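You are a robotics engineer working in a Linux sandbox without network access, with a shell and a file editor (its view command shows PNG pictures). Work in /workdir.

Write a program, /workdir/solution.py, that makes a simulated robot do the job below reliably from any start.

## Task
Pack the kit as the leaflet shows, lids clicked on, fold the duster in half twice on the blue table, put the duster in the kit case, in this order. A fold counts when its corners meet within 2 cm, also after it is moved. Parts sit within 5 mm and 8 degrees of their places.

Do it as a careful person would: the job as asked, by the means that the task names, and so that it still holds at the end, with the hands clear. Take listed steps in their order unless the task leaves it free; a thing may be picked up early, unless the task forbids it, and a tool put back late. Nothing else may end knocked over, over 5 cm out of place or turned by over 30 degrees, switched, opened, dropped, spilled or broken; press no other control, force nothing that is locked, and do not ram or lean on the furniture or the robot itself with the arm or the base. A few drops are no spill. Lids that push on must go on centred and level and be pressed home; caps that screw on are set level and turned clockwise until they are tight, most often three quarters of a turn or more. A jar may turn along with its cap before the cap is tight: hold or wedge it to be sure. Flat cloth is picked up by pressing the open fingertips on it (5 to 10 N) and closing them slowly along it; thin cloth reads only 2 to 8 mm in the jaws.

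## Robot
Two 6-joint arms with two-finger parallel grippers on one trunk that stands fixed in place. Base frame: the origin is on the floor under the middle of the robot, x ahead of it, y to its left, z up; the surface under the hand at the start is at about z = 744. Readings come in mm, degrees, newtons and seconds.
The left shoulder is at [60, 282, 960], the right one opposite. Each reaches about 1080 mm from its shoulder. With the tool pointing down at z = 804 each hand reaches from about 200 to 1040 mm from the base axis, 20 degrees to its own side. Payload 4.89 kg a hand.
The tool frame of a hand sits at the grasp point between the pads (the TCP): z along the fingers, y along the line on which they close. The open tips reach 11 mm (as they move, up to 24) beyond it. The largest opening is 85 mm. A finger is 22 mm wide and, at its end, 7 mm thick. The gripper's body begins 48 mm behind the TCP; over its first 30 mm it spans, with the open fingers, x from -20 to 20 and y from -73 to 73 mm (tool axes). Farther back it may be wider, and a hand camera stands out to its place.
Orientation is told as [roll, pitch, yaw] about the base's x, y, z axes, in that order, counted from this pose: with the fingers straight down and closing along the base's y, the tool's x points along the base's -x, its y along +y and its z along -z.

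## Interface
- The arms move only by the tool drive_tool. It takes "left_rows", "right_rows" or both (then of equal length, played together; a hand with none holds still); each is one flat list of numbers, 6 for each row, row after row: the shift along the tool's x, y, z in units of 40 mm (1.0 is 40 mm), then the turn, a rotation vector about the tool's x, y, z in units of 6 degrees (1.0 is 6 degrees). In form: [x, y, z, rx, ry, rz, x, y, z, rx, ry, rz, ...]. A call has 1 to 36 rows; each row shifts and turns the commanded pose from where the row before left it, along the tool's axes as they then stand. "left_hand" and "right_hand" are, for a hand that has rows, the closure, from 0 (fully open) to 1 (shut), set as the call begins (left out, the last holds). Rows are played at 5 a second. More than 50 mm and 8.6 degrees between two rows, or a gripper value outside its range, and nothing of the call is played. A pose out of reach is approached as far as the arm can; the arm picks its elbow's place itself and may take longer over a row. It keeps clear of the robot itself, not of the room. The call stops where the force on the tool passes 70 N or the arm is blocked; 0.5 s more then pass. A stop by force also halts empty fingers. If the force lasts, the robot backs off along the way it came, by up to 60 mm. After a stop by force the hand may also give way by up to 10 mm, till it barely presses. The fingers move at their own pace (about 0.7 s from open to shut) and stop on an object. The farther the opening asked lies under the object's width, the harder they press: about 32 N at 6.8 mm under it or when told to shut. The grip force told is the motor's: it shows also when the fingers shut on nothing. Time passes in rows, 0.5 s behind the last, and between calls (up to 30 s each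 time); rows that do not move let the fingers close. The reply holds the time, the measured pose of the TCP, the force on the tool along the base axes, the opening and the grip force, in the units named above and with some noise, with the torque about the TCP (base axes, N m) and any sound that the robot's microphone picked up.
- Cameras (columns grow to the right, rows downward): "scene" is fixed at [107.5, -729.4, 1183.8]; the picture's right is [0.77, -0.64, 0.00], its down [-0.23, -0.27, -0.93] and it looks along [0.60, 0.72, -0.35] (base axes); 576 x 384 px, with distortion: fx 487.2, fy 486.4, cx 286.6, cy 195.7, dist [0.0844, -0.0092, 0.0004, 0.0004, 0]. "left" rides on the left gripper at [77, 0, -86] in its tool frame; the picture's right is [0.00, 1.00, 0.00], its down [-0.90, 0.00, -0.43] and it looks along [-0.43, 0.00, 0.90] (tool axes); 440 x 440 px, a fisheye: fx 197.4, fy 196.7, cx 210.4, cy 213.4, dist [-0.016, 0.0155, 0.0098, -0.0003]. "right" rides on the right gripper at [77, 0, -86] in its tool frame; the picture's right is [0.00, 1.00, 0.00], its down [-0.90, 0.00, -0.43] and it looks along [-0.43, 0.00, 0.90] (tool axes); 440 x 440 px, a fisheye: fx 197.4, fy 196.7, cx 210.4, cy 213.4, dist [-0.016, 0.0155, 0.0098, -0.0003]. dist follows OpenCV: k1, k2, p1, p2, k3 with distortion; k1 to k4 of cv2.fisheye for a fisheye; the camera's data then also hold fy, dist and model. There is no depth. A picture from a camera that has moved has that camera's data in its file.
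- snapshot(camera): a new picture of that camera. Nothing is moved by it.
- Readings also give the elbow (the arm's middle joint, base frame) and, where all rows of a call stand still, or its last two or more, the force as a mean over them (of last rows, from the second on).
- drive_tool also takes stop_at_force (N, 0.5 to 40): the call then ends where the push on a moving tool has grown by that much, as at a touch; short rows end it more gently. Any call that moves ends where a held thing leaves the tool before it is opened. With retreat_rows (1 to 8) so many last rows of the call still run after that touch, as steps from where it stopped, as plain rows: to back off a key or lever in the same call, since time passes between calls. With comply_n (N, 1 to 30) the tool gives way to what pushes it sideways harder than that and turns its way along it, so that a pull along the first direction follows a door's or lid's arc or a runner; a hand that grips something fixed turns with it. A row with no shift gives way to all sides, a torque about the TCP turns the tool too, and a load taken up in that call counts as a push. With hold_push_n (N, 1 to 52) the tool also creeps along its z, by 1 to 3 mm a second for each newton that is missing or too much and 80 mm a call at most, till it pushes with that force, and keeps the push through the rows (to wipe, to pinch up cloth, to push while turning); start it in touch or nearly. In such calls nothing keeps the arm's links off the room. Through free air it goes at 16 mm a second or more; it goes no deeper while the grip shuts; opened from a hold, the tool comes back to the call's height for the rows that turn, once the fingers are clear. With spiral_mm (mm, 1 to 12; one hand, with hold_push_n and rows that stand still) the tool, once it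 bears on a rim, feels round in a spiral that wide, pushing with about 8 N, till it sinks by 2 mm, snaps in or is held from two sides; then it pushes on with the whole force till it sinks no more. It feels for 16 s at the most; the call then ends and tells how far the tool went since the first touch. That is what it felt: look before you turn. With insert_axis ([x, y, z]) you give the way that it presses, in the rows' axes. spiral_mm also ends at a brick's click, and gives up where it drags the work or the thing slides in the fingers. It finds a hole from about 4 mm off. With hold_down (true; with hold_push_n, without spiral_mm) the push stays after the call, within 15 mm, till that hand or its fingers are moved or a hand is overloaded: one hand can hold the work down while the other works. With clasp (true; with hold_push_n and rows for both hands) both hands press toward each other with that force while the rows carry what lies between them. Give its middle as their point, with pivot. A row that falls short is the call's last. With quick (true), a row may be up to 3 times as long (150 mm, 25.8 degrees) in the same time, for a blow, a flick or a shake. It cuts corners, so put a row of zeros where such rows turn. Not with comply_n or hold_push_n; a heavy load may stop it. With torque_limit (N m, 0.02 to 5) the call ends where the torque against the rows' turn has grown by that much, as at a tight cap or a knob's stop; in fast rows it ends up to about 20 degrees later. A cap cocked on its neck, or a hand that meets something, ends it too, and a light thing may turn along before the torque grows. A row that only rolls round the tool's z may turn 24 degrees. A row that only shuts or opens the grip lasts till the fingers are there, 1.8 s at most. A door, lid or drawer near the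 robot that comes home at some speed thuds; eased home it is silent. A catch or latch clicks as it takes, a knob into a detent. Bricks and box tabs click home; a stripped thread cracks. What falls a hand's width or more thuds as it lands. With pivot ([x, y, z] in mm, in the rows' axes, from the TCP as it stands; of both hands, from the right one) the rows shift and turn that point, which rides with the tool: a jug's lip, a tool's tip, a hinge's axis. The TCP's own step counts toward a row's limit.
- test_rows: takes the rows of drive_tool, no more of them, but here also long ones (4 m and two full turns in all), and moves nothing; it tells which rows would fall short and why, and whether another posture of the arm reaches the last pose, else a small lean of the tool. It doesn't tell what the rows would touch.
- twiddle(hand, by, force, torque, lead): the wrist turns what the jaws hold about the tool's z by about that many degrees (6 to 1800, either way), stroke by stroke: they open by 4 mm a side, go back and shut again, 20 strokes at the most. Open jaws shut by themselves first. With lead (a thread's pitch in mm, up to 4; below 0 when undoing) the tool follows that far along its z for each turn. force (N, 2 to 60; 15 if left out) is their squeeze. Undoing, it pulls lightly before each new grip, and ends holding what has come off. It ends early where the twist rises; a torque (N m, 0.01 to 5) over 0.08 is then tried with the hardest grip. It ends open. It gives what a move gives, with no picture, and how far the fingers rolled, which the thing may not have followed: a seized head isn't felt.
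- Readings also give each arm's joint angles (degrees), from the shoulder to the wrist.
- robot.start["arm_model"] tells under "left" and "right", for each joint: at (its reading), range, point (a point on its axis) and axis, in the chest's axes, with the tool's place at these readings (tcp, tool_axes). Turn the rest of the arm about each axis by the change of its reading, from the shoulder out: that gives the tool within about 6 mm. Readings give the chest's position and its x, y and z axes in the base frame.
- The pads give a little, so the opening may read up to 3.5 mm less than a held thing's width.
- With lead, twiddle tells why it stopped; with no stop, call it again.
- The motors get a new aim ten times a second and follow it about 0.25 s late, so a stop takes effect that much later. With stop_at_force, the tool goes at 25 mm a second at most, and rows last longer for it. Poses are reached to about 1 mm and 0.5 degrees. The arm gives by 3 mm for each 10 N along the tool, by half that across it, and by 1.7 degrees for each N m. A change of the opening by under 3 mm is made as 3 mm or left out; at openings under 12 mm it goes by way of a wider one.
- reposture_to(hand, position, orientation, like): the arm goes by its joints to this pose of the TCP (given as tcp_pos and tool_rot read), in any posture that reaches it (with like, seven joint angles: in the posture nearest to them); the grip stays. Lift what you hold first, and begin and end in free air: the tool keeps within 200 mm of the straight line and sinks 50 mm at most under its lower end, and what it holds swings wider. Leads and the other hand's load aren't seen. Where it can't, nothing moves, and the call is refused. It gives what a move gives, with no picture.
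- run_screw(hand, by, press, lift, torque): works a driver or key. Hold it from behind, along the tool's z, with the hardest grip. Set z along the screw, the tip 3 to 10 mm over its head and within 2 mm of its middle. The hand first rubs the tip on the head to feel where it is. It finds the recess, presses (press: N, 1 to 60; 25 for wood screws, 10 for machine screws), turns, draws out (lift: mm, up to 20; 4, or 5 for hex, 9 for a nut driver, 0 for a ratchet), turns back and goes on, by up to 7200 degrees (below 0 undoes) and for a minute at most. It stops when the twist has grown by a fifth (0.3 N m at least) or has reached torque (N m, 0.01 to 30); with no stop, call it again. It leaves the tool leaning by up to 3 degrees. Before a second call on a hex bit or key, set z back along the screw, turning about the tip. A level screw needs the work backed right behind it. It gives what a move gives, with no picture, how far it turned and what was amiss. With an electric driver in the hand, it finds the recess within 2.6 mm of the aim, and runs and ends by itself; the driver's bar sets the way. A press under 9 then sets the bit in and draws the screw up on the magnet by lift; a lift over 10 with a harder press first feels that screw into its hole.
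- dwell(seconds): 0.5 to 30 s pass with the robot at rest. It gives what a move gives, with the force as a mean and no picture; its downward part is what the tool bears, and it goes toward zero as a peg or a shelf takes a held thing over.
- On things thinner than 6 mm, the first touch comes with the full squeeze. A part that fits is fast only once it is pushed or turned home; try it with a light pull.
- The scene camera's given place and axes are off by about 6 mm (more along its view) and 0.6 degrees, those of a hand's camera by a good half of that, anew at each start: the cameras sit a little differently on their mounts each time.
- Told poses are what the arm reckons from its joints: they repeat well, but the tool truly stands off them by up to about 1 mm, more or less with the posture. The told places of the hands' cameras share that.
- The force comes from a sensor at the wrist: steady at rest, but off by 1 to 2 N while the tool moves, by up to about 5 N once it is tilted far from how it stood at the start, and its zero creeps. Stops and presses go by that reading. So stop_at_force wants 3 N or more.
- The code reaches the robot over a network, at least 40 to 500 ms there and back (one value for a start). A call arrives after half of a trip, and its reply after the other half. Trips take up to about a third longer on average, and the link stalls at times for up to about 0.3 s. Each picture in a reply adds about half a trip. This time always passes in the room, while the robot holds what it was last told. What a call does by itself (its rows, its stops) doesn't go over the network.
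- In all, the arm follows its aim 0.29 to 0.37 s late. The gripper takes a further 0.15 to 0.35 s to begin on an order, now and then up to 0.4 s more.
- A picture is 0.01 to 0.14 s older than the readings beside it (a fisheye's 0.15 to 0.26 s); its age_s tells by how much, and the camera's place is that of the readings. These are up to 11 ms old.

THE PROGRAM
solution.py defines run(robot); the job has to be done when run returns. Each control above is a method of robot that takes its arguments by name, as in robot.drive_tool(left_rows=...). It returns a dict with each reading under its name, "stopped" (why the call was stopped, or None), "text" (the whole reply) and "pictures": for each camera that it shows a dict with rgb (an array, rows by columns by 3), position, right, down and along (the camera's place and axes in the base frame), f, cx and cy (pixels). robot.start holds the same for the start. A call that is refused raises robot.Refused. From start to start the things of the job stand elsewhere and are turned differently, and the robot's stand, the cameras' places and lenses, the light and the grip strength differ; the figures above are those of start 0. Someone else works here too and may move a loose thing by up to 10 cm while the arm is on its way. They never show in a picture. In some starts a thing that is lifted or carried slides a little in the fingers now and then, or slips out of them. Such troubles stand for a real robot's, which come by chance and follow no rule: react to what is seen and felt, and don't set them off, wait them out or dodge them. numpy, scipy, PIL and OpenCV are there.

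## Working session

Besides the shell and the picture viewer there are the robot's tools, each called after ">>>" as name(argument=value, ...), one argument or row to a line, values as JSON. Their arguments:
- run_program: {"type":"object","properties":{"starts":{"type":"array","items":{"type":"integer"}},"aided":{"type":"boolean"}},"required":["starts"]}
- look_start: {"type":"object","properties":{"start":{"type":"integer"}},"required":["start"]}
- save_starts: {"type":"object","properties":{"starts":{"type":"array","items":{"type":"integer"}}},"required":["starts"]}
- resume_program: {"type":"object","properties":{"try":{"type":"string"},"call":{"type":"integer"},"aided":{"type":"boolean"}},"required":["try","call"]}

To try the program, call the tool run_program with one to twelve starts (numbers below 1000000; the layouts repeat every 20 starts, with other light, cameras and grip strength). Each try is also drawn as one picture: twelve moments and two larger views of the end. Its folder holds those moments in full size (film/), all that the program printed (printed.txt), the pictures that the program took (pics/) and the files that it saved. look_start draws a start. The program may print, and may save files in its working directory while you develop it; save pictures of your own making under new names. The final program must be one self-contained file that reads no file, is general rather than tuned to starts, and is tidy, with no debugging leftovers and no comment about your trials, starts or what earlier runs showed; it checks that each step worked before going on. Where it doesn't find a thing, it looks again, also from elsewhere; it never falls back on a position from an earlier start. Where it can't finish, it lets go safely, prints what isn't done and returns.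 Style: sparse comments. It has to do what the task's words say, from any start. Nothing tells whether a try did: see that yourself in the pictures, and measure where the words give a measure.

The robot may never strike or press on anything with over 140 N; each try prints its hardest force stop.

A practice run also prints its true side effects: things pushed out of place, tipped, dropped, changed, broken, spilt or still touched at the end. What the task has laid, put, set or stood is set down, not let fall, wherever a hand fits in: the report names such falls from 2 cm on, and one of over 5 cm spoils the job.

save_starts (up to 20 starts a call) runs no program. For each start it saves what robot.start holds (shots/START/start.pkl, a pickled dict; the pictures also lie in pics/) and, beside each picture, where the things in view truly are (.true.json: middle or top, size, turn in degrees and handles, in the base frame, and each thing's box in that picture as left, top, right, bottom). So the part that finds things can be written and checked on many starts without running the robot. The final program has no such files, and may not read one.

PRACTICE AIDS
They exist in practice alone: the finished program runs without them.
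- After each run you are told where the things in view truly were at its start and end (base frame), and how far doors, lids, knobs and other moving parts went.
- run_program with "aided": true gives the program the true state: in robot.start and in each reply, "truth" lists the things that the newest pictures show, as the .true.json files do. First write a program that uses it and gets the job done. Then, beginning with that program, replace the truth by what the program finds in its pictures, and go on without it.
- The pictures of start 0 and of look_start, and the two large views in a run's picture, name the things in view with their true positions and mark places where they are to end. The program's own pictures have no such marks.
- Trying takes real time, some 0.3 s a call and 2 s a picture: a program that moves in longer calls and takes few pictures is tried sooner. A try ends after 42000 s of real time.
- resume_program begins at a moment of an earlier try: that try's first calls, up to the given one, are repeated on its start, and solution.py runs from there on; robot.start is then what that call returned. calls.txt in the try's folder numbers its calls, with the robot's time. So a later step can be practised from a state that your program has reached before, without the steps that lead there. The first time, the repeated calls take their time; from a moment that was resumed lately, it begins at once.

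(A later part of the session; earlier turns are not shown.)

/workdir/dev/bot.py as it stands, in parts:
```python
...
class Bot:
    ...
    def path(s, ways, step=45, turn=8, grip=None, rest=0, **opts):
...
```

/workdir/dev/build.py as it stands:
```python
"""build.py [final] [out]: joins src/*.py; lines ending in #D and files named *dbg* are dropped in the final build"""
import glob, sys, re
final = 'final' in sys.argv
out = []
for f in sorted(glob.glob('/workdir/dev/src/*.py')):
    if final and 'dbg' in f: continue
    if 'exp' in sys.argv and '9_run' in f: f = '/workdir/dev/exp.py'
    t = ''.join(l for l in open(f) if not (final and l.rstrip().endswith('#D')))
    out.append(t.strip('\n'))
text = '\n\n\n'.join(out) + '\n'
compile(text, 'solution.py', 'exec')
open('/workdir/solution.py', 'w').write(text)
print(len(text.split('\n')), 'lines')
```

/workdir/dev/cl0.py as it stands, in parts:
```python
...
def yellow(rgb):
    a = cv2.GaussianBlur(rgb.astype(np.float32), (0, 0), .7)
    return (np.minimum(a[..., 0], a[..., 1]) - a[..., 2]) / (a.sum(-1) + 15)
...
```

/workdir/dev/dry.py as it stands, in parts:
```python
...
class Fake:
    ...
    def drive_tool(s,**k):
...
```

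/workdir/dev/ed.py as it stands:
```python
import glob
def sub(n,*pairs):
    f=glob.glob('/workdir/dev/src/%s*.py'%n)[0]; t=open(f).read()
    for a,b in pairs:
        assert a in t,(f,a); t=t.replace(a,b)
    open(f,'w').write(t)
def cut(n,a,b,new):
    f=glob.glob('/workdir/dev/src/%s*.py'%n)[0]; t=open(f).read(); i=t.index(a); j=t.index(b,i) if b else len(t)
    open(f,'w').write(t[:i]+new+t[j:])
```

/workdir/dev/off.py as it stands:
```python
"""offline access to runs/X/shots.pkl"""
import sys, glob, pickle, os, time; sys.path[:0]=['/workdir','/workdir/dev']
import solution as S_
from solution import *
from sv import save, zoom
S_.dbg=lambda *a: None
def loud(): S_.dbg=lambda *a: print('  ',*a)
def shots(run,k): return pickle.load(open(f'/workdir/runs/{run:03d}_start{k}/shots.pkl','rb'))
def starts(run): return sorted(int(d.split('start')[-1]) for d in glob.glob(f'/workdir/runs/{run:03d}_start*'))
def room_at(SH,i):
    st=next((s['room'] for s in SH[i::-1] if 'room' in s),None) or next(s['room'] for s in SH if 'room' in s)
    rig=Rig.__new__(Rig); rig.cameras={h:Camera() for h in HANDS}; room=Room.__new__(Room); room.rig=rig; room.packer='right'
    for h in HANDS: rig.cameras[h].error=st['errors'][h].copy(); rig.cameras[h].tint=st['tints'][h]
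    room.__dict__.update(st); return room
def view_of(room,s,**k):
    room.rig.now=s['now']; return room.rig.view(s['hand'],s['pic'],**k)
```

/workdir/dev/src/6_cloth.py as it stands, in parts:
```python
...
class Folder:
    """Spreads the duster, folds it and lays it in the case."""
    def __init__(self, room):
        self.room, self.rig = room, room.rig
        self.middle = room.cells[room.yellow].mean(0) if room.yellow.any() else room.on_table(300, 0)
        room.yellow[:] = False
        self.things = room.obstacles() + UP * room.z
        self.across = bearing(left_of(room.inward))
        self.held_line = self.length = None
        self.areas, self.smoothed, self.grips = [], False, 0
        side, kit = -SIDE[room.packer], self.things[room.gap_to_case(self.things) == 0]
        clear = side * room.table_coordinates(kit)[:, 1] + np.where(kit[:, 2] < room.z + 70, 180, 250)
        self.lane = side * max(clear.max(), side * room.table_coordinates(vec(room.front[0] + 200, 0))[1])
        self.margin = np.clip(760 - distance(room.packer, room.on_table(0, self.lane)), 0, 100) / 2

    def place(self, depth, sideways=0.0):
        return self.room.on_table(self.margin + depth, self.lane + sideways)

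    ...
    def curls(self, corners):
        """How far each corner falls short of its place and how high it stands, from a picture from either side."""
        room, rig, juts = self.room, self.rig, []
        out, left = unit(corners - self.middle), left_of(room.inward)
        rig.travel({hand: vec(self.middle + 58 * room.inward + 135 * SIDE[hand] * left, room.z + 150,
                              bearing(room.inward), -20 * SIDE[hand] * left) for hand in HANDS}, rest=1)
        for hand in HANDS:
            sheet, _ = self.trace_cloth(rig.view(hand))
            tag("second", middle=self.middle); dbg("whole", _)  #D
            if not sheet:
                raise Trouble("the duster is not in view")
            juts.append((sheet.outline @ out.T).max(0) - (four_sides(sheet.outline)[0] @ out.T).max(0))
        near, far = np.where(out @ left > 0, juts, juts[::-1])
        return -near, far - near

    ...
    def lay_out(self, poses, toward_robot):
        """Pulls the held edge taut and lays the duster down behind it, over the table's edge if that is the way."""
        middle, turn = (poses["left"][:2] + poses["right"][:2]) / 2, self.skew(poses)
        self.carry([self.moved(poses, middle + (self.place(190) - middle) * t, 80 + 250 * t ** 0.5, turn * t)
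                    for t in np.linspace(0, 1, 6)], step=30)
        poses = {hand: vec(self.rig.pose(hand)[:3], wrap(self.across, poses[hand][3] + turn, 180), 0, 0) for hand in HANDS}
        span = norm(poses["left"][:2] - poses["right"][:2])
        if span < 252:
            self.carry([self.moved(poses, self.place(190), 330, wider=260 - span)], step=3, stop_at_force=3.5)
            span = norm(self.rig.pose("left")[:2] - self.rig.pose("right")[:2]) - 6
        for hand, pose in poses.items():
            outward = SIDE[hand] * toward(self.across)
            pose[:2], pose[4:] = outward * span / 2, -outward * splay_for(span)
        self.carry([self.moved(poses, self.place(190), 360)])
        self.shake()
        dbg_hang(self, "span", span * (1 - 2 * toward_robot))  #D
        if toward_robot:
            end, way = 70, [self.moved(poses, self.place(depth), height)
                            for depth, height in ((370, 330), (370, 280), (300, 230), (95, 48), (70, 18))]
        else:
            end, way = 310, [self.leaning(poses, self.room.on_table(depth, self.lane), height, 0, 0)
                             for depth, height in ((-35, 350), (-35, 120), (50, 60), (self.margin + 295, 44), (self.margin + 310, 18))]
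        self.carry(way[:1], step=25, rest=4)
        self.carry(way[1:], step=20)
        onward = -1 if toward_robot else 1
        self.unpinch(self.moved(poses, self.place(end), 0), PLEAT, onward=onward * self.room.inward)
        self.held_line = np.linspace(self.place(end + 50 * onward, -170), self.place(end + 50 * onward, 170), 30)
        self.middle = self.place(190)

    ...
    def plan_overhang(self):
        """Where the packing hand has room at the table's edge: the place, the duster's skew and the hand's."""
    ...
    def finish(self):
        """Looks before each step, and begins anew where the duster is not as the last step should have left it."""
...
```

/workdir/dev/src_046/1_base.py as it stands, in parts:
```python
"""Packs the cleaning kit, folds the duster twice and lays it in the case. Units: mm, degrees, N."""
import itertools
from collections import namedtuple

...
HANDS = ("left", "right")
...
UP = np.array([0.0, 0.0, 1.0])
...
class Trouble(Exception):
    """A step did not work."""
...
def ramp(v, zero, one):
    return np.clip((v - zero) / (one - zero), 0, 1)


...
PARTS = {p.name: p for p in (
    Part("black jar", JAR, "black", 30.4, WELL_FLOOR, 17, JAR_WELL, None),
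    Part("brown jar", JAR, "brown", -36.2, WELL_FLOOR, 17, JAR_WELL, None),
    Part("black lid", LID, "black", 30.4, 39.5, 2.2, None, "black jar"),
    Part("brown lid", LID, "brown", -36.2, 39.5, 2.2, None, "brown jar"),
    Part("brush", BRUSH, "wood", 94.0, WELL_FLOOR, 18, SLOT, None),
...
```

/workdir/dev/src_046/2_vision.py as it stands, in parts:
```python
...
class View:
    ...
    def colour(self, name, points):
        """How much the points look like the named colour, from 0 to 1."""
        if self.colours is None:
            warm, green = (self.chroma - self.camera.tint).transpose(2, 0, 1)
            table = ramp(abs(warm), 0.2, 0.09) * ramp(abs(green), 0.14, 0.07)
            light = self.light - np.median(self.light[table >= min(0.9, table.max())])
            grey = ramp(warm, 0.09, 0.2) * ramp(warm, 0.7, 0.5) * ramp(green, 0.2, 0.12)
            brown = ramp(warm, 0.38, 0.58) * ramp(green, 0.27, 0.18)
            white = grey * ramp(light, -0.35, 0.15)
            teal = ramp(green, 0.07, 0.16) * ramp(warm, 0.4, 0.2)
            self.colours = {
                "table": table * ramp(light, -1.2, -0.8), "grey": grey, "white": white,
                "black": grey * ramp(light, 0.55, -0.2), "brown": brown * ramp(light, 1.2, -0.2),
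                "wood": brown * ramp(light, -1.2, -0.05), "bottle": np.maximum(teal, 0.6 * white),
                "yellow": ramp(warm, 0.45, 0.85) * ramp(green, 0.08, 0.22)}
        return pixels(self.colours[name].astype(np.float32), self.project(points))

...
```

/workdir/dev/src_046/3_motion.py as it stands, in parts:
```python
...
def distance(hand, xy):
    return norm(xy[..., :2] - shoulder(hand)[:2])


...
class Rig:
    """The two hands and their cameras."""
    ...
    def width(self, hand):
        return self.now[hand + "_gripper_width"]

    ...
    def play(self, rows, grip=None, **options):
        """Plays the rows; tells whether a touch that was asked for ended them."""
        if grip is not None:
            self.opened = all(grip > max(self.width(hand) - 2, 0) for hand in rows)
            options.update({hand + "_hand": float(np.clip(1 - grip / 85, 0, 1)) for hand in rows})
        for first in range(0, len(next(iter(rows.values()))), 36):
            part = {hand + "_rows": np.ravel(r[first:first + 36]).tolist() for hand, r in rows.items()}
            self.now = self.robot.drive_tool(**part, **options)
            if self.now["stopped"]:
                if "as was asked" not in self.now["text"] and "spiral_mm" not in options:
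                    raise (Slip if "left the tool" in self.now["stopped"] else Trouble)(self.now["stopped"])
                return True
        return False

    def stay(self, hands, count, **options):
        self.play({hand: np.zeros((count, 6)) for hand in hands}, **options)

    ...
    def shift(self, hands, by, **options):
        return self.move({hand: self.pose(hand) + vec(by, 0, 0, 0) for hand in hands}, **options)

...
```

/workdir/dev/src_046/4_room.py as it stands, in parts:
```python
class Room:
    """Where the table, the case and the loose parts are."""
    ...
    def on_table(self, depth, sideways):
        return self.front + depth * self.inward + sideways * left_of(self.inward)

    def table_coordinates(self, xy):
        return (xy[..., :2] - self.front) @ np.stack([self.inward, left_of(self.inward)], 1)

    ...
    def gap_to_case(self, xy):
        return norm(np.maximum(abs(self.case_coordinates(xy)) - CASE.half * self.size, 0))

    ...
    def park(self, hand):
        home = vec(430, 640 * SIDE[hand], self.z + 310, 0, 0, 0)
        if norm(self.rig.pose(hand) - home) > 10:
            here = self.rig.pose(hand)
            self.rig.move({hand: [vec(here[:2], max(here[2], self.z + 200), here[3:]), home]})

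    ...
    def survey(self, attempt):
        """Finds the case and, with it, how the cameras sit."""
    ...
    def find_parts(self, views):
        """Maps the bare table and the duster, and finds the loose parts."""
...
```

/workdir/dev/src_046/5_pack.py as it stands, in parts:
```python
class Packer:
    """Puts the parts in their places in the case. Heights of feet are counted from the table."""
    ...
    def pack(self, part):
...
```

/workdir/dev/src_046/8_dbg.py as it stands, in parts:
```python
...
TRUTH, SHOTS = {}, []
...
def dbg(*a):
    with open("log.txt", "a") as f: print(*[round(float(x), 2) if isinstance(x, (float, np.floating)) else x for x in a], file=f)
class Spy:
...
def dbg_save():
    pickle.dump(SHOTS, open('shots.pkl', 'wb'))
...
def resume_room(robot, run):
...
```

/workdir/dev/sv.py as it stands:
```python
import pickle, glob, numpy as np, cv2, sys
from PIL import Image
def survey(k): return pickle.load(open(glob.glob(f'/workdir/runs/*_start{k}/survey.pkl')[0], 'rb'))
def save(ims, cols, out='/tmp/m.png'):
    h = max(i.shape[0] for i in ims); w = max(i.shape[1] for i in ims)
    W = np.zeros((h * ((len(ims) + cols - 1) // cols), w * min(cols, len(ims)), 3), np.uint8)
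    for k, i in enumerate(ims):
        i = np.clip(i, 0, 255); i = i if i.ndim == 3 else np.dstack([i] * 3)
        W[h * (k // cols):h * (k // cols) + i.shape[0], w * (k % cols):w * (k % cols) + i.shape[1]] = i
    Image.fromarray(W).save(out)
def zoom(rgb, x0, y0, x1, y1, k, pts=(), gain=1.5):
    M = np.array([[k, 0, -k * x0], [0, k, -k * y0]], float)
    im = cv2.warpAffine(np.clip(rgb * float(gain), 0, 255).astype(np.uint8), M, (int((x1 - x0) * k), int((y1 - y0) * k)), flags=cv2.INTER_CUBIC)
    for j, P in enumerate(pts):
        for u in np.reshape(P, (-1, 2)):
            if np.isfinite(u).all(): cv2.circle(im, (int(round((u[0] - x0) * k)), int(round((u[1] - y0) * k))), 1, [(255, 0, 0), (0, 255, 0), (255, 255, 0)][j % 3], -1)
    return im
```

View /tmp/m.png

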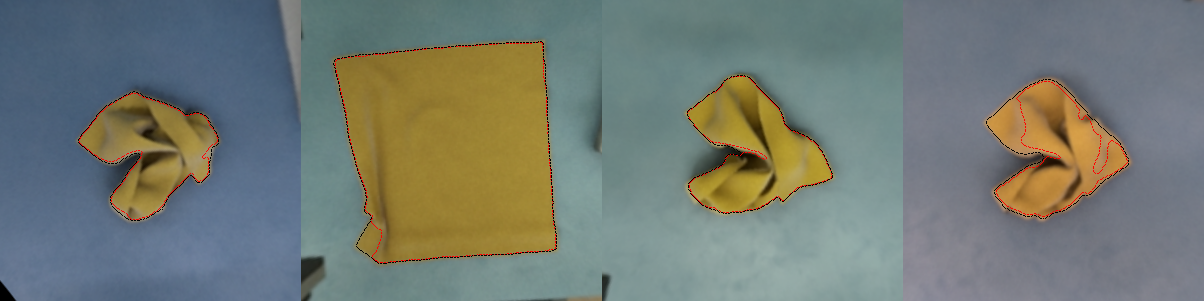

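```bash
cd /workdir && cat > dev/src/9_run.py <<'E'
def surveyed(rig):
    room = Room(rig)
    for attempt in range(3):
        try:
            room.survey(attempt)
            return room
        except Trouble as trouble:
            reason = trouble
            dbg("TROUBLE", "survey", trouble)  #D
    raise reason


def give_up(rig):
    """Lowers what a hand still holds till it rests, lets go of it and takes the hands up."""
    for hand in HANDS:
        with contextlib.suppress(Trouble):
            if rig.width(hand) > 0.6 and rig.now[hand + "_finger_force"] > 8:
                rig.shift([hand], -400 * UP, step=5, stop_at_force=4)
                rig.stay([hand], 2, grip=rig.width(hand) + 15)
            rig.shift([hand], 100 * UP, step=20)


def run(robot):
    robot = Spy(robot)  #D
    rig, to_do = Rig(robot), [*PARTS, "duster"]
    try:
        room = surveyed(rig)
        packer = Packer(room)
        for part in PARTS.values():
            packer.pack(part)
            to_do.remove(part.name)
        Folder(room).finish()
        for hand in HANDS:
            room.park(hand)
        print("Done: the kit is packed and the folded duster lies in the case.")
    except Trouble as trouble:
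        give_up(rig)
        print(f"Not done: {', '.join(to_do)} ({trouble}).")
    finally:  #D
        dbg_save()  #D
E
cd dev && python3 - <<'E'
from ed import *
sub('1',("import itertools\n","import contextlib\nimport itertools\n"))
sub('2',("ramp(green, 0.08, 0.22)}","ramp(green, 0.05, 0.18)}"))
sub('3',("""            self.now = self.robot.drive_tool(**part, **options)
""","""            try:
                self.now = self.robot.drive_tool(**part, **options)
            except self.robot.Refused as refusal:
                raise Trouble(refusal) from refusal
"""))
sub('6',("return -near, far - near","return -near, 1.5 * (far - near) + 2"))
E
cd ..; python3 dev/build.py exp >/dev/null; cp dev/exp.py dev/exp056.py; cat > dev/exp.py <<'E'
def run(robot):
    robot = Spy(robot)
    try:
        room = resume_room(robot, 46); f = Folder(room); f.middle = f.place(190); f.areas = [0]
        f.finish()
    except Trouble as t:
        dbg('TROUBLE', t)
    finally:
        dbg_save()
E
python3 dev/build.py exp; python3 dev/dry.py 46 85 2 3 7 8 9 10 11; python3 dev/dry.py 46 74 6 6 8;  python3 dev/build.py; cat > /tmp/l.py <<'E'
import sys; sys.path[:0]=['/workdir/dev']
from off import *
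for run in (35,46):
  for k in starts(run):
    SH=shots(run,k); room=room_at(SH,len(SH)-1); room.packed=list(PARTS); S_.TRUTH.clear(); room.find_parts([view_of(room,s) for s in SH[2:8]]); y=room.yellow.sum()*9
    f=Folder(room); back=room.table_coordinates(room.cells[room.gap_to_back<0]); back=back[abs(back[:,1]-f.lane)<200]
    print(k%20,k,'edge',int(room.on_table(0,f.lane)[0]),'lane y',int(f.place(190)[1]),'over case',int(f.lane-room.table_coordinates(room.cells[room.gap_to_case(room.cells)==0])[:,1].max()),'margin',int(f.margin),'yellow',y,'back',int(back[:,0].min()) if len(back) else None,'r reach',int(distance('right',f.place(362,-130))), f.plan_overhang()[1:])
E
python3 /tmp/l.py | sort -n
```

```text
1690 lines
886
TROUBLE the duster is not folded and in the case
    1872.2 r [687.8,
584
TROUBLE the duster is not folded and in the case
    1703.3 l [798.5,
1721 lines
0 60 edge 411 lane y 142 over case 210 margin 50 yellow 21015 back 488 r reach 888 (-28, 0)
0 80 edge 411 lane y 147 over case 208 margin 50 yellow 21933 back 485 r reach 891 (-28, 0)
1 101 edge 234 lane y 78 over case 215 margin 50 yellow 19782 back 491 r reach 680 (-10, 45)
1 81 edge 233 lane y 80 over case 217 margin 50 yellow 20358 back 495 r reach 681 (-10, 45)
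2 62 edge 476 lane y -3 over case 248 margin 50 yellow 18054 back 453 r reach 863 (-28, 0)
3 63 edge 316 lane y 2 over case 210 margin 50 yellow 20880 back 513 r reach 741 (-28, 0)
4 64 edge 536 lane y 139 over case 177 margin 22 yellow 19422 back 528 r reach 981 (-28, 0)
4 84 edge 536 lane y 142 over case 180 margin 20 yellow 19008 back 533 r reach 982 (-28, 0)
5 65 edge 490 lane y 4 over case 192 margin 50 yellow 25992 back 473 r reach 909 (-28, 0)
5 85 edge 490 lane y 4 over case 189 margin 50 yellow 25470 back 470 r reach 910 (-28, 0)
6 66 edge 440 lane y 3 over case 234 margin 50 yellow 19980 back 494 r reach 860 (-28, 0)
7 67 edge 481 lane y 21 over case 228 margin 50 yellow 18126 back 485 r reach 884 (-28, 0)
8 68 edge 526 lane y -2 over case 286 margin 50 yellow 19143 back 422 r reach 912 (-28, 0)
9 69 edge 537 lane y -5 over case 383 margin 50 yellow 24075 back 504 r reach 915 (-28, 0)
10 70 edge 546 lane y 24 over case 213 margin 47 yellow 20286 back 494 r reach 943 (-28, 0)
11 71 edge 549 lane y 40 over case 177 margin 46 yellow 23589 back 491 r reach 961 (-28, 0)
12 72 edge 491 lane y 264 over case 177 margin 0 yellow 18360 back 443 r reach 989 (-28, 0)
13 73 edge 397 lane y 194 over case 210 margin 35 yellow 16533 back 492 r reach 891 (-28, 0)
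14 74 edge 406 lane y 0 over case 278 margin 50 yellow 17316 back 494 r reach 814 (-28, 0)
15 75 edge 378 lane y -5 over case 340 margin 50 yellow 20250 back 570 r reach 764 (-28, 0)
16 76 edge 367 lane y 164 over case 205 margin 50 yellow 21843 back 500 r reach 866 (-28, 0)
17 77 edge 509 lane y 102 over case 177 margin 43 yellow 18585 back 450 r reach 957 (-28, 0)
18 78 edge 510 lane y 204 over case 177 margin 0 yellow 20133 back 503 r reach 960 (-28, 0)
19 79 edge 456 lane y 10 over case 180 margin 50 yellow 19755 back 501 r reach 868 (-28, 0)
```

```bash
cd /workdir/dev && python3 - <<'E'
from ed import *
sub('6',("""        self.margin = np.clip(760 - distance(room.packer, room.on_table(0, self.lane)), 0, 100) / 2
""","""        depth, sideways = room.table_coordinates(self.things).T
        self.margin = np.clip(min(380 - distance(room.packer, room.on_table(0, self.lane)) / 2,
                                  depth[abs(sideways - self.lane) < 170].min(initial=room.depth) - 420), 0, 50)
"""),
("end, way = 70,","end, way = 82,"),("((370, 330), (370, 280), (300, 230), (95, 48), (70, 18))","((370, 330), (370, 280), (305, 230), (105, 48), (82, 18))"),
("end, way = 310,","end, way = 300,"),
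("""                             for depth, height in ((-35, 350), (-35, 120), (50, 60), (self.margin + 295, 44), (self.margin + 310, 18))]""",
"""                             for depth, height in ((-35, 350), (-35, 120), (50, 60), (self.margin + 285, 44),
                                                   (self.margin + 300, 18))]"""))
E
cd ..; python3 dev/build.py
```

```text
1724 lines
```

>>> run_program(
  starts=[121,102,103,86,87,88,89,90,91,92,94,96],
  aided=true,
)

```text
start 121: the program ran to its end; ended at 978 s after 411 calls; force stops 0; side effects: none; picture: runs/057_start121/film.png
truly, at the start (base frame, mm): kit case middle [505.0, -304.0, 755.0], turned -7.0 degrees; cleaner bottle middle [279.0, 344.0, 792.0], turned -115.0 degrees; suede brush middle [378.0, 441.0, 760.0], turned 18.0 degrees; brown cream jar middle [420.0, 230.0, 764.0], turned 57.0 degrees; black cream jar middle [583.0, 37.0, 764.0], turned -106.0 degrees; bottle cap middle [406.0, 552.0, 755.0], turned -115.0 degrees; brown jar lid middle [310.0, -22.0, 749.0], turned 93.0 degrees; black jar lid middle [431.0, -18.0, 749.0], turned 61.0 degrees; duster middle [544.0, 387.0, 764.0], its own corners [[471.0, 454.0, 746.0], [528.0, 376.0, 743.0], [500.0, 349.0, 780.0], [600.0, 489.0, 743.0]], 28% lying open; blue table top [592.0, 63.0, 743.0], turned -93.0 degrees; kit case top [499.0, -352.0, 747.0], turned -7.0 degrees; kit leaflet middle [813.0, -101.0, 869.0], turned -89.0 degrees
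truly, at the end (base frame, mm): kit case middle [504.0, -303.0, 755.0], turned -7.0 degrees; cleaner bottle middle [409.0, -184.0, 803.0], turned -165.0 degrees; suede brush middle [626.0, -213.0, 770.0], turned -8.0 degrees; brown cream jar middle [478.0, -196.0, 774.0], turned 19.0 degrees; black cream jar middle [554.0, -203.0, 774.0], turned -143.0 degrees; bottle cap middle [409.0, -184.0, 845.0], turned 173.0 degrees; brown jar lid middle [478.0, -196.0, 793.0], turned 45.0 degrees; black jar lid middle [554.0, -203.0, 793.0], turned 21.0 degrees; duster middle [489.0, -329.0, 751.0], its own corners [[572.0, -276.0, 753.0], [562.0, -274.0, 758.0], [572.0, -274.0, 748.0], [576.0, -279.0, 750.0]], 27% lying open; blue table top [592.0, 63.0, 743.0], turned -93.0 degrees; kit case top [498.0, -351.0, 747.0], turned -7.0 degrees
Done: the kit is packed and the folded duster lies in the case.

start 102: the program ran to its end; ended at 809 s after 340 calls; force stops 0; side effects: none; picture: runs/057_start102/film.png
truly, at the start (base frame, mm): kit case middle [712.0, -408.0, 745.0], turned 97.0 degrees; cleaner bottle middle [577.0, 204.0, 778.0], turned 85.0 degrees; suede brush middle [664.0, 18.0, 749.0], turned -102.0 degrees; brown cream jar middle [645.0, -102.0, 752.0], turned 31.0 degrees; black cream jar middle [737.0, -158.0, 752.0], turned -174.0 degrees; bottle cap middle [537.0, 11.0, 744.0], turned 10.0 degrees; brown jar lid middle [645.0, -200.0, 739.0], turned 91.0 degrees; black jar lid middle [503.0, -232.0, 739.0], turned 75.0 degrees; duster middle [845.0, 79.0, 753.0], its own corners [[785.0, 152.0, 737.0], [833.0, 68.0, 734.0], [784.0, 50.0, 745.0], [906.0, 167.0, 734.0]], 23% lying open; blue table top [825.0, -175.0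, 733.0], turned -94.0 degrees; kit case top [756.0, -402.0, 737.0], turned 97.0 degrees; kit leaflet middle [997.0, -394.0, 864.0], turned -93.0 degrees
truly, at the end (base frame, mm): kit case middle [713.0, -409.0, 745.0], turned 97.0 degrees; cleaner bottle middle [630.0, -521.0, 788.0], turned -40.0 degrees; suede brush middle [604.0, -323.0, 759.0], turned -82.0 degrees; brown cream jar middle [623.0, -458.0, 762.0], turned -69.0 degrees; black cream jar middle [614.0, -390.0, 762.0], turned 110.0 degrees; bottle cap middle [630.0, -521.0, 828.0], turned -102.0 degrees; brown jar lid middle [623.0, -458.0, 780.0], turned -50.0 degrees; black jar lid middle [614.0, -390.0, 780.0], turned -5.0 degrees; duster middle [753.0, -406.0, 740.0], its own corners [[820.0, -329.0, 744.0], [805.0, -327.0, 749.0], [805.0, -325.0, 739.0], [821.0, -330.0, 739.0]], 27% lying open; blue table top [825.0, -175.0, 733.0], turned -94.0 degrees; kit case top [757.0, -403.0, 737.0], turned 97.0 degrees
Done: the kit is packed and the folded duster lies in the case.

start 103: the program ran to its end; ended at 925 s after 365 calls; force stops 0; side effects: none; picture: runs/057_start103/film.png
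truly, at the start (base frame, mm): kit case middle [630.0, -339.0, 753.0], turned 95.0 degrees; cleaner bottle middle [429.0, 44.0, 789.0], turned -155.0 degrees; suede brush middle [381.0, 329.0, 758.0], turned 108.0 degrees; brown cream jar middle [456.0, -87.0, 761.0], turned -97.0 degrees; black cream jar middle [603.0, 330.0, 761.0], turned 163.0 degrees; bottle cap middle [402.0, 228.0, 753.0], turned 24.0 degrees; brown jar lid middle [618.0, 1.0, 747.0], turned 149.0 degrees; black jar lid middle [674.0, -97.0, 747.0], turned 130.0 degrees; duster middle [660.0, 234.0, 761.0], its own corners [[582.0, 294.0, 747.0], [650.0, 224.0, 742.0], [615.0, 183.0, 764.0], [696.0, 334.0, 742.0]], 26% lying open; blue table top [680.0, -60.0, 741.0], turned -86.0 degrees; kit case top [677.0, -336.0, 745.0], turned 95.0 degrees; kit leaflet middle [927.0, -169.0, 868.0], turned -86.0 degrees
truly, at the end (base frame, mm): kit case middle [632.0, -338.0, 753.0], turned 95.0 degrees; cleaner bottle middle [541.0, -453.0, 799.0], turned 104.0 degrees; suede brush middle [523.0, -244.0, 768.0], turned 95.0 degrees; brown cream jar middle [535.0, -384.0, 771.0], turned 164.0 degrees; black cream jar middle [530.0, -313.0, 771.0], turned 158.0 degrees; bottle cap middle [541.0, -453.0, 840.0], turned -113.0 degrees; brown jar lid middle [535.0, -384.0, 790.0], turned 51.0 degrees; black jar lid middle [530.0, -313.0, 790.0], turned 58.0 degrees; duster middle [679.0, -331.0, 748.0], its own corners [[756.0, -390.0, 747.0], [754.0, -395.0, 749.0], [752.0, -396.0, 750.0], [752.0, -395.0, 752.0]], 27% lying open; blue table top [680.0, -60.0, 741.0], turned -86.0 degrees; kit case top [678.0, -335.0, 745.0], turned 95.0 degrees
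Done: the kit is packed and the folded duster lies in the case.

start 86: the program ran to its end; ended at 982 s after 399 calls; force stops 0; side effects: none; picture: runs/057_start86/film.png
truly, at the start (base frame, mm): kit case middle [736.0, -411.0, 753.0], turned -15.0 degrees; cleaner bottle middle [554.0, 195.0, 788.0], turned 93.0 degrees; suede brush middle [692.0, 367.0, 757.0], turned -170.0 degrees; brown cream jar middle [692.0, -157.0, 761.0], turned -114.0 degrees; black cream jar middle [554.0, -20.0, 761.0], turned -108.0 degrees; bottle cap middle [480.0, 231.0, 752.0], turned 124.0 degrees; brown jar lid middle [587.0, 303.0, 747.0], turned 95.0 degrees; black jar lid middle [646.0, 43.0, 747.0], turned 107.0 degrees; duster middle [791.0, 165.0, 761.0], its own corners [[713.0, 216.0, 742.0], [781.0, 158.0, 741.0], [747.0, 128.0, 757.0], [832.0, 274.0, 741.0]], 25% lying open; blue table top [805.0, -46.0, 741.0], turned -85.0 degrees; kit case top [724.0, -456.0, 745.0], turned -15.0 degrees
truly, at the end (base frame, mm): kit case middle [736.0, -411.0, 753.0], turned -16.0 degrees; cleaner bottle middle [662.0, -289.0, 798.0], turned 30.0 degrees; suede brush middle [859.0, -343.0, 767.0], turned -16.0 degrees; brown cream jar middle [725.0, -304.0, 771.0], turned -161.0 degrees; black cream jar middle [793.0, -324.0, 771.0], turned -175.0 degrees; bottle cap middle [662.0, -289.0, 838.0], turned 61.0 degrees; brown jar lid middle [725.0, -304.0, 789.0], turned 2.0 degrees; black jar lid middle [793.0, -324.0, 789.0], turned 63.0 degrees; duster middle [724.0, -455.0, 748.0], its own corners [[773.0, -542.0, 750.0], [776.0, -541.0, 750.0], [780.0, -534.0, 753.0], [773.0, -538.0, 746.0]], 27% lying open; blue table top [805.0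, -46.0, 741.0], turned -85.0 degrees; kit case top [723.0, -455.0, 745.0], turned -16.0 degrees
Done: the kit is packed and the folded duster lies in the case.

start 87: the program ran to its end; ended at 1519 s after 640 calls; force stops 0; side effects: none; picture: runs/057_start87/film.png
truly, at the start (base frame, mm): kit case middle [747.0, -373.0, 743.0], turned -81.0 degrees; cleaner bottle middle [664.0, 186.0, 779.0], turned 75.0 degrees; suede brush middle [721.0, 384.0, 747.0], turned -25.0 degrees; brown cream jar middle [549.0, 202.0, 751.0], turned 132.0 degrees; black cream jar middle [541.0, 287.0, 751.0], turned 95.0 degrees; bottle cap middle [650.0, 126.0, 742.0], turned -113.0 degrees; brown jar lid middle [595.0, -40.0, 737.0], turned -45.0 degrees; black jar lid middle [536.0, 51.0, 737.0], turned 121.0 degrees; duster middle [862.0, 164.0, 750.0], its own corners [[805.0, 237.0, 734.0], [861.0, 168.0, 731.0], [818.0, 127.0, 745.0], [933.0, 254.0, 731.0]], 25% lying open; blue table top [839.0, -59.0, 730.0], turned -92.0 degrees; kit case top [700.0, -380.0, 734.0], turned -81.0 degrees; kit leaflet middle [1046.0, -239.0, 861.0], turned -93.0 degrees
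truly, at the end (base frame, mm): kit case middle [747.0, -372.0, 743.0], turned -81.0 degrees; cleaner bottle middle [831.0, -248.0, 789.0], turned -16.0 degrees; suede brush middle [865.0, -459.0, 758.0], turned -81.0 degrees; brown cream jar middle [842.0, -314.0, 761.0], turned 18.0 degrees; black cream jar middle [854.0, -388.0, 761.0], turned -53.0 degrees; bottle cap middle [831.0, -248.0, 831.0], turned 133.0 degrees; brown jar lid middle [842.0, -314.0, 780.0], turned -149.0 degrees; black jar lid middle [854.0, -388.0, 780.0], turned 47.0 degrees; duster middle [638.0, 20.0, 733.0], its own corners [[568.0, -122.0, 738.0], [570.0, -125.0, 731.0], [567.0, 165.0, 731.0], [565.0, 149.0, 735.0]], 50% lying open; blue table top [839.0, -59.0, 730.0], turned -92.0 degrees; kit case top [700.0, -380.0, 734.0], turned -81.0 degrees
Not done: duster (the duster is not folded and in the case).

start 88: the program ran to its end; ended at 1681 s after 696 calls; force stops 0; side effects: none; picture: runs/057_start88/film.png
truly, at the start (base frame, mm): kit case middle [808.0, -437.0, 746.0], turned 91.0 degrees; cleaner bottle middle [576.0, 128.0, 782.0], turned -59.0 degrees; suede brush middle [765.0, 137.0, 751.0], turned -177.0 degrees; brown cream jar middle [649.0, 272.0, 754.0], turned -29.0 degrees; black cream jar middle [593.0, -82.0, 754.0], turned 130.0 degrees; bottle cap middle [675.0, 361.0, 746.0], turned -76.0 degrees; brown jar lid middle [830.0, -49.0, 740.0], turned -102.0 degrees; black jar lid middle [726.0, -199.0, 740.0], turned -19.0 degrees; duster middle [908.0, 221.0, 753.0], its own corners [[838.0, 286.0, 742.0], [893.0, 203.0, 735.0], [858.0, 168.0, 740.0], [951.0, 316.0, 735.0]], 25% lying open; blue table top [881.0,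 -82.0, 734.0], turned -94.0 degrees; kit case top [855.0, -437.0, 738.0], turned 91.0 degrees
truly, at the end (base frame, mm): kit case middle [808.0, -437.0, 746.0], turned 91.0 degrees; cleaner bottle middle [710.0, -543.0, 792.0], turned 174.0 degrees; suede brush middle [707.0, -336.0, 761.0], turned -89.0 degrees; brown cream jar middle [709.0, -477.0, 764.0], turned -142.0 degrees; black cream jar middle [709.0, -404.0, 764.0], turned 21.0 degrees; bottle cap middle [710.0, -543.0, 833.0], turned 165.0 degrees; brown jar lid middle [709.0, -477.0, 783.0], turned 152.0 degrees; black jar lid middle [709.0, -404.0, 783.0], turned -116.0 degrees; duster middle [601.0, 29.0, 738.0], its own corners [[506.0, 9.0, 736.0], [502.0, 17.0, 738.0], [499.0, 14.0, 740.0], [515.0, -4.0, 739.0]], 27% lying open; blue table top [881.0, -82.0, 734.0], turned -94.0 degrees; kit case top [855.0, -437.0, 738.0], turned 91.0 degrees
Not done: duster (the duster is not folded and in the case).

start 89: the program ran to its end; ended at 989 s after 420 calls; force stops 0; side effects: none; picture: runs/057_start89/film.png
truly, at the start (base frame, mm): kit case middle [749.0, -574.0, 743.0], turned -57.0 degrees; cleaner bottle middle [697.0, 325.0, 776.0], turned -17.0 degrees; suede brush middle [757.0, 147.0, 747.0], turned 136.0 degrees; brown cream jar middle [688.0, -169.0, 751.0], turned 131.0 degrees; black cream jar middle [862.0, -329.0, 751.0], turned 67.0 degrees; bottle cap middle [702.0, 37.0, 743.0], turned -23.0 degrees; brown jar lid middle [644.0, 127.0, 737.0], turned -42.0 degrees; black jar lid middle [703.0, -54.0, 737.0], turned 151.0 degrees; duster middle [926.0, 137.0, 751.0], its own corners [[864.0, 214.0, 736.0], [911.0, 132.0, 732.0], [905.0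, 8.0, 732.0], [1027.0, 215.0, 732.0]], 30% lying open; blue table top [880.0, -178.0, 732.0], turned -96.0 degrees; kit case top [712.0, -599.0, 735.0], turned -57.0 degrees
truly, at the end (base frame, mm): kit case middle [750.0, -574.0, 743.0], turned -57.0 degrees; cleaner bottle middle [775.0, -437.0, 786.0], turned -90.0 degrees; suede brush middle [882.0, -603.0, 757.0], turned 123.0 degrees; brown cream jar middle [810.0, -491.0, 760.0], turned 85.0 degrees; black cream jar middle [846.0, -548.0, 760.0], turned 13.0 degrees; bottle cap middle [775.0, -437.0, 825.0], turned -160.0 degrees; brown jar lid middle [810.0, -491.0, 778.0], turned -132.0 degrees; black jar lid middle [846.0, -548.0, 778.0], turned 56.0 degrees; duster middle [710.0, -598.0, 739.0], its own corners [[614.0, -586.0, 736.0], [614.0, -580.0, 741.0], [613.0, -579.0, 744.0], [617.0, -579.0, 745.0]], 27% lying open; blue table top [880.0, -178.0, 732.0], turned -96.0 degrees; kit case top [713.0, -598.0, 735.0], turned -57.0 degrees
Done: the kit is packed and the folded duster lies in the case.

start 90: the program ran to its end; ended at 1670 s after 678 calls; force stops 0; side effects: none; picture: runs/057_start90/film.png
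truly, at the start (base frame, mm): kit case middle [776.0, -389.0, 749.0], turned -47.0 degrees; cleaner bottle middle [815.0, 259.0, 784.0], turned -83.0 degrees; suede brush middle [675.0, 145.0, 754.0], turned -141.0 degrees; brown cream jar middle [636.0, 274.0, 757.0], turned -126.0 degrees; black cream jar middle [678.0, -36.0, 757.0], turned 0.0 degrees; bottle cap middle [766.0, 82.0, 749.0], turned 27.0 degrees; brown jar lid middle [629.0, -123.0, 743.0], turned 58.0 degrees; black jar lid middle [803.0, -130.0, 743.0], turned 141.0 degrees; duster middle [895.0, 204.0, 759.0], its own corners [[823.0, 280.0, 750.0], [867.0, 192.0, 738.0], [851.0, 152.0, 772.0], [910.0, 313.0, 739.0]], 25% lying open; blue table top [898.0, -140.0, 737.0], turned -92.0 degrees; kit case top [743.0, -420.0, 741.0], turned -47.0 degrees
truly, at the end (base frame, mm): kit case middle [774.0, -385.0, 749.0], turned -48.0 degrees; cleaner bottle middle [778.0, -243.0, 794.0], turned -127.0 degrees; suede brush middle [913.0, -395.0, 764.0], turned -48.0 degrees; brown cream jar middle [821.0, -289.0, 767.0], turned 88.0 degrees; black cream jar middle [871.0, -343.0, 767.0], turned 0.0 degrees; bottle cap middle [778.0, -243.0, 835.0], turned -38.0 degrees; brown jar lid middle [821.0, -289.0, 785.0], turned -6.0 degrees; black jar lid middle [871.0, -343.0, 785.0], turned 51.0 degrees; duster middle [802.0, -13.0, 740.0], its own corners [[951.0, 131.0, 741.0], [659.0, 134.0, 744.0], [655.0, -160.0, 740.0], [921.0, -118.0, 744.0]], 98% lying open; blue table top [898.0, -140.0, 737.0], turned -92.0 degrees; kit case top [740.0, -415.0, 741.0], turned -48.0 degrees; kit leaflet middle [1109.0, -361.0, 867.0], turned -95.0 degrees
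Not done: duster (the duster is not folded and in the case).

start 91: the program ran to its end; ended at 860 s after 376 calls; force stops 0; side effects: none; picture: runs/057_start91/film.png
truly, at the start (base frame, mm): kit case middle [828.0, -319.0, 759.0], turned -122.0 degrees; cleaner bottle middle [648.0, 203.0, 792.0], turned 61.0 degrees; suede brush middle [710.0, 194.0, 763.0], turned 15.0 degrees; brown cream jar middle [691.0, -85.0, 766.0], turned -27.0 degrees; black cream jar middle [658.0, 334.0, 766.0], turned 94.0 degrees; bottle cap middle [743.0, 89.0, 758.0], turned 86.0 degrees; brown jar lid middle [846.0, 37.0, 753.0], turned -19.0 degrees; black jar lid middle [695.0, -2.0, 753.0], turned -149.0 degrees; duster middle [916.0, 178.0, 767.0], its own corners [[825.0, 243.0, 755.0], [890.0, 172.0, 749.0], [920.0, 98.0, 772.0], [960.0, 289.0, 748.0]], 32% lying open; blue table top [913.0, -50.0, 747.0], turned -88.0 degrees; kit case top [792.0, -296.0, 751.0], turned -122.0 degrees
truly, at the end (base frame, mm): kit case middle [832.0, -320.0, 759.0], turned -122.0 degrees; cleaner bottle middle [962.0, -288.0, 801.0], turned 81.0 degrees; suede brush middle [859.0, -451.0, 772.0], turned 58.0 degrees; brown cream jar middle [931.0, -338.0, 776.0], turned -16.0 degrees; black cream jar middle [895.0, -395.0, 776.0], turned 160.0 degrees; bottle cap middle [962.0, -288.0, 839.0], turned 117.0 degrees; brown jar lid middle [931.0, -338.0, 793.0], turned -28.0 degrees; black jar lid middle [895.0, -395.0, 793.0], turned -114.0 degrees; duster middle [794.0, -294.0, 755.0], its own corners [[771.0, -201.0, 761.0], [767.0, -199.0, 752.0], [774.0, -197.0, 753.0], [780.0, -197.0, 756.0]], 27% lying open; blue table top [913.0, -50.0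, 747.0], turned -88.0 degrees; kit case top [795.0, -297.0, 751.0], turned -122.0 degrees
Done: the kit is packed and the folded duster lies in the case.

start 92: the program ran to its end; ended at 960 s after 379 calls; force stops 0; side effects: none; picture: runs/057_start92/film.png
truly, at the start (base frame, mm): kit case middle [756.0, -90.0, 745.0], turned -144.0 degrees; cleaner bottle middle [614.0, 278.0, 777.0], turned 52.0 degrees; suede brush middle [744.0, 566.0, 749.0], turned 68.0 degrees; brown cream jar middle [639.0, 149.0, 752.0], turned -116.0 degrees; black cream jar middle [541.0, 294.0, 752.0], turned 170.0 degrees; bottle cap middle [500.0, 533.0, 744.0], turned 34.0 degrees; brown jar lid middle [632.0, 441.0, 739.0], turned 56.0 degrees; black jar lid middle [536.0, 385.0, 739.0], turned 42.0 degrees; duster middle [885.0, 431.0, 753.0], its own corners [[797.0, 468.0, 743.0], [870.0, 416.0, 738.0], [848.0, 374.0, 738.0], [907.0, 542.0, 734.0]], 25% lying open; blue table top [866.0, 133.0, 733.0], turned -84.0 degrees; kit case top [730.0, -55.0, 737.0], turned -144.0 degrees
truly, at the end (base frame, mm): kit case middle [761.0, -87.0, 745.0], turned -145.0 degrees; cleaner bottle middle [895.0, -108.0, 787.0], turned 67.0 degrees; suede brush middle [736.0, -217.0, 758.0], turned 35.0 degrees; brown cream jar middle [845.0, -142.0, 761.0], turned -117.0 degrees; black cream jar middle [790.0, -182.0, 761.0], turned -140.0 degrees; bottle cap middle [895.0, -108.0, 825.0], turned 5.0 degrees; brown jar lid middle [845.0, -142.0, 779.0], turned 116.0 degrees; black jar lid middle [790.0, -182.0, 779.0], turned 98.0 degrees; duster middle [730.0, -45.0, 740.0], its own corners [[747.0, 49.0, 738.0], [753.0, 48.0, 741.0], [753.0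, 49.0, 742.0], [750.0, 46.0, 744.0]], 27% lying open; blue table top [866.0, 133.0, 733.0], turned -84.0 degrees; kit case top [737.0, -51.0, 737.0], turned -145.0 degrees
Done: the kit is packed and the folded duster lies in the case.

start 94: the program ran to its end; ended at 1674 s after 684 calls; force stops 0; side effects: none; picture: runs/057_start94/film.png
truly, at the start (base frame, mm): kit case middle [701.0, -441.0, 748.0], turned 106.0 degrees; cleaner bottle middle [572.0, 152.0, 782.0], turned 91.0 degrees; suede brush middle [468.0, 249.0, 752.0], turned -121.0 degrees; brown cream jar middle [578.0, -37.0, 756.0], turned -69.0 degrees; black cream jar middle [667.0, -61.0, 756.0], turned -167.0 degrees; bottle cap middle [607.0, 343.0, 747.0], turned -115.0 degrees; brown jar lid middle [587.0, -176.0, 742.0], turned 144.0 degrees; black jar lid middle [474.0, 27.0, 742.0], turned 68.0 degrees; duster middle [766.0, 168.0, 757.0], its own corners [[677.0, 182.0, 751.0], [719.0, 156.0, 737.0], [766.0, 93.0, 749.0], [795.0, 255.0, 737.0]], 22% lying open; blue table top [768.0, -133.0, 736.0], turned -89.0 degrees; kit case top [744.0, -428.0, 740.0], turned 106.0 degrees; kit leaflet middle [992.0, -295.0, 863.0], turned -90.0 degrees
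truly, at the end (base frame, mm): kit case middle [704.0, -441.0, 748.0], turned 106.0 degrees; cleaner bottle middle [639.0, -565.0, 792.0], turned -29.0 degrees; suede brush middle [583.0, -371.0, 762.0], turned -74.0 degrees; brown cream jar middle [621.0, -505.0, 765.0], turned -169.0 degrees; black cream jar middle [600.0, -435.0, 765.0], turned 117.0 degrees; bottle cap middle [639.0, -565.0, 832.0], turned 132.0 degrees; brown jar lid middle [621.0, -505.0, 783.0], turned 57.0 degrees; black jar lid middle [600.0, -435.0, 783.0], turned -42.0 degrees; duster middle [715.0, 9.0, 744.0], its own corners [[789.0, -74.0, 758.0], [812.0, -58.0, 737.0], [753.0, -58.0, 737.0], [567.0, -12.0, 754.0]], 37% lying open; blue table top [768.0, -133.0, 736.0], turned -89.0 degrees; kit case top [748.0, -428.0, 740.0], turned 106.0 degrees; kit leaflet middle [992.0, -295.0, 863.0], turned -90.0 degrees
Not done: duster (the duster is not folded and in the case).

start 96: the program ran to its end; ended at 1547 s after 695 calls; force stops 0; side effects: none; picture: runs/057_start96/film.png
truly, at the start (base frame, mm): kit case middle [657.0, -190.0, 751.0], turned 9.0 degrees; cleaner bottle middle [452.0, 490.0, 785.0], turned -8.0 degrees; suede brush middle [571.0, 188.0, 755.0], turned -33.0 degrees; brown cream jar middle [445.0, -46.0, 759.0], turned 169.0 degrees; black cream jar middle [422.0, 344.0, 759.0], turned -11.0 degrees; bottle cap middle [527.0, 298.0, 751.0], turned -2.0 degrees; brown jar lid middle [449.0, 203.0, 745.0], turned -71.0 degrees; black jar lid middle [557.0, 50.0, 745.0], turned 149.0 degrees; duster middle [728.0, 293.0, 760.0], its own corners [[661.0, 368.0, 746.0], [715.0, 307.0, 740.0], [681.0, 241.0, 771.0], [804.0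, 386.0, 740.0]], 29% lying open; blue table top [740.0, 9.0, 739.0], turned -86.0 degrees; kit case top [663.0, -235.0, 743.0], turned 9.0 degrees
truly, at the end (base frame, mm): kit case middle [657.0, -190.0, 751.0], turned 9.0 degrees; cleaner bottle middle [542.0, -109.0, 795.0], turned -111.0 degrees; suede brush middle [740.0, -79.0, 765.0], turned 8.0 degrees; brown cream jar middle [605.0, -99.0, 769.0], turned 168.0 degrees; black cream jar middle [675.0, -90.0, 769.0], turned -58.0 degrees; bottle cap middle [542.0, -109.0, 835.0], turned -44.0 degrees; brown jar lid middle [605.0, -99.0, 787.0], turned -110.0 degrees; black jar lid middle [675.0, -90.0, 787.0], turned 128.0 degrees; duster middle [524.0, 158.0, 742.0], its own corners [[469.0, 4.0, 741.0], [467.0, 7.0, 740.0], [443.0, 301.0, 740.0], [447.0, 296.0, 742.0]], 52% lying open; blue table top [740.0, 9.0, 739.0], turned -86.0 degrees; kit case top [664.0, -235.0, 743.0], turned 9.0 degrees; kit leaflet middle [964.0, -181.0, 871.0], turned -93.0 degrees
Not done: duster (the duster is not folded and in the case).
```

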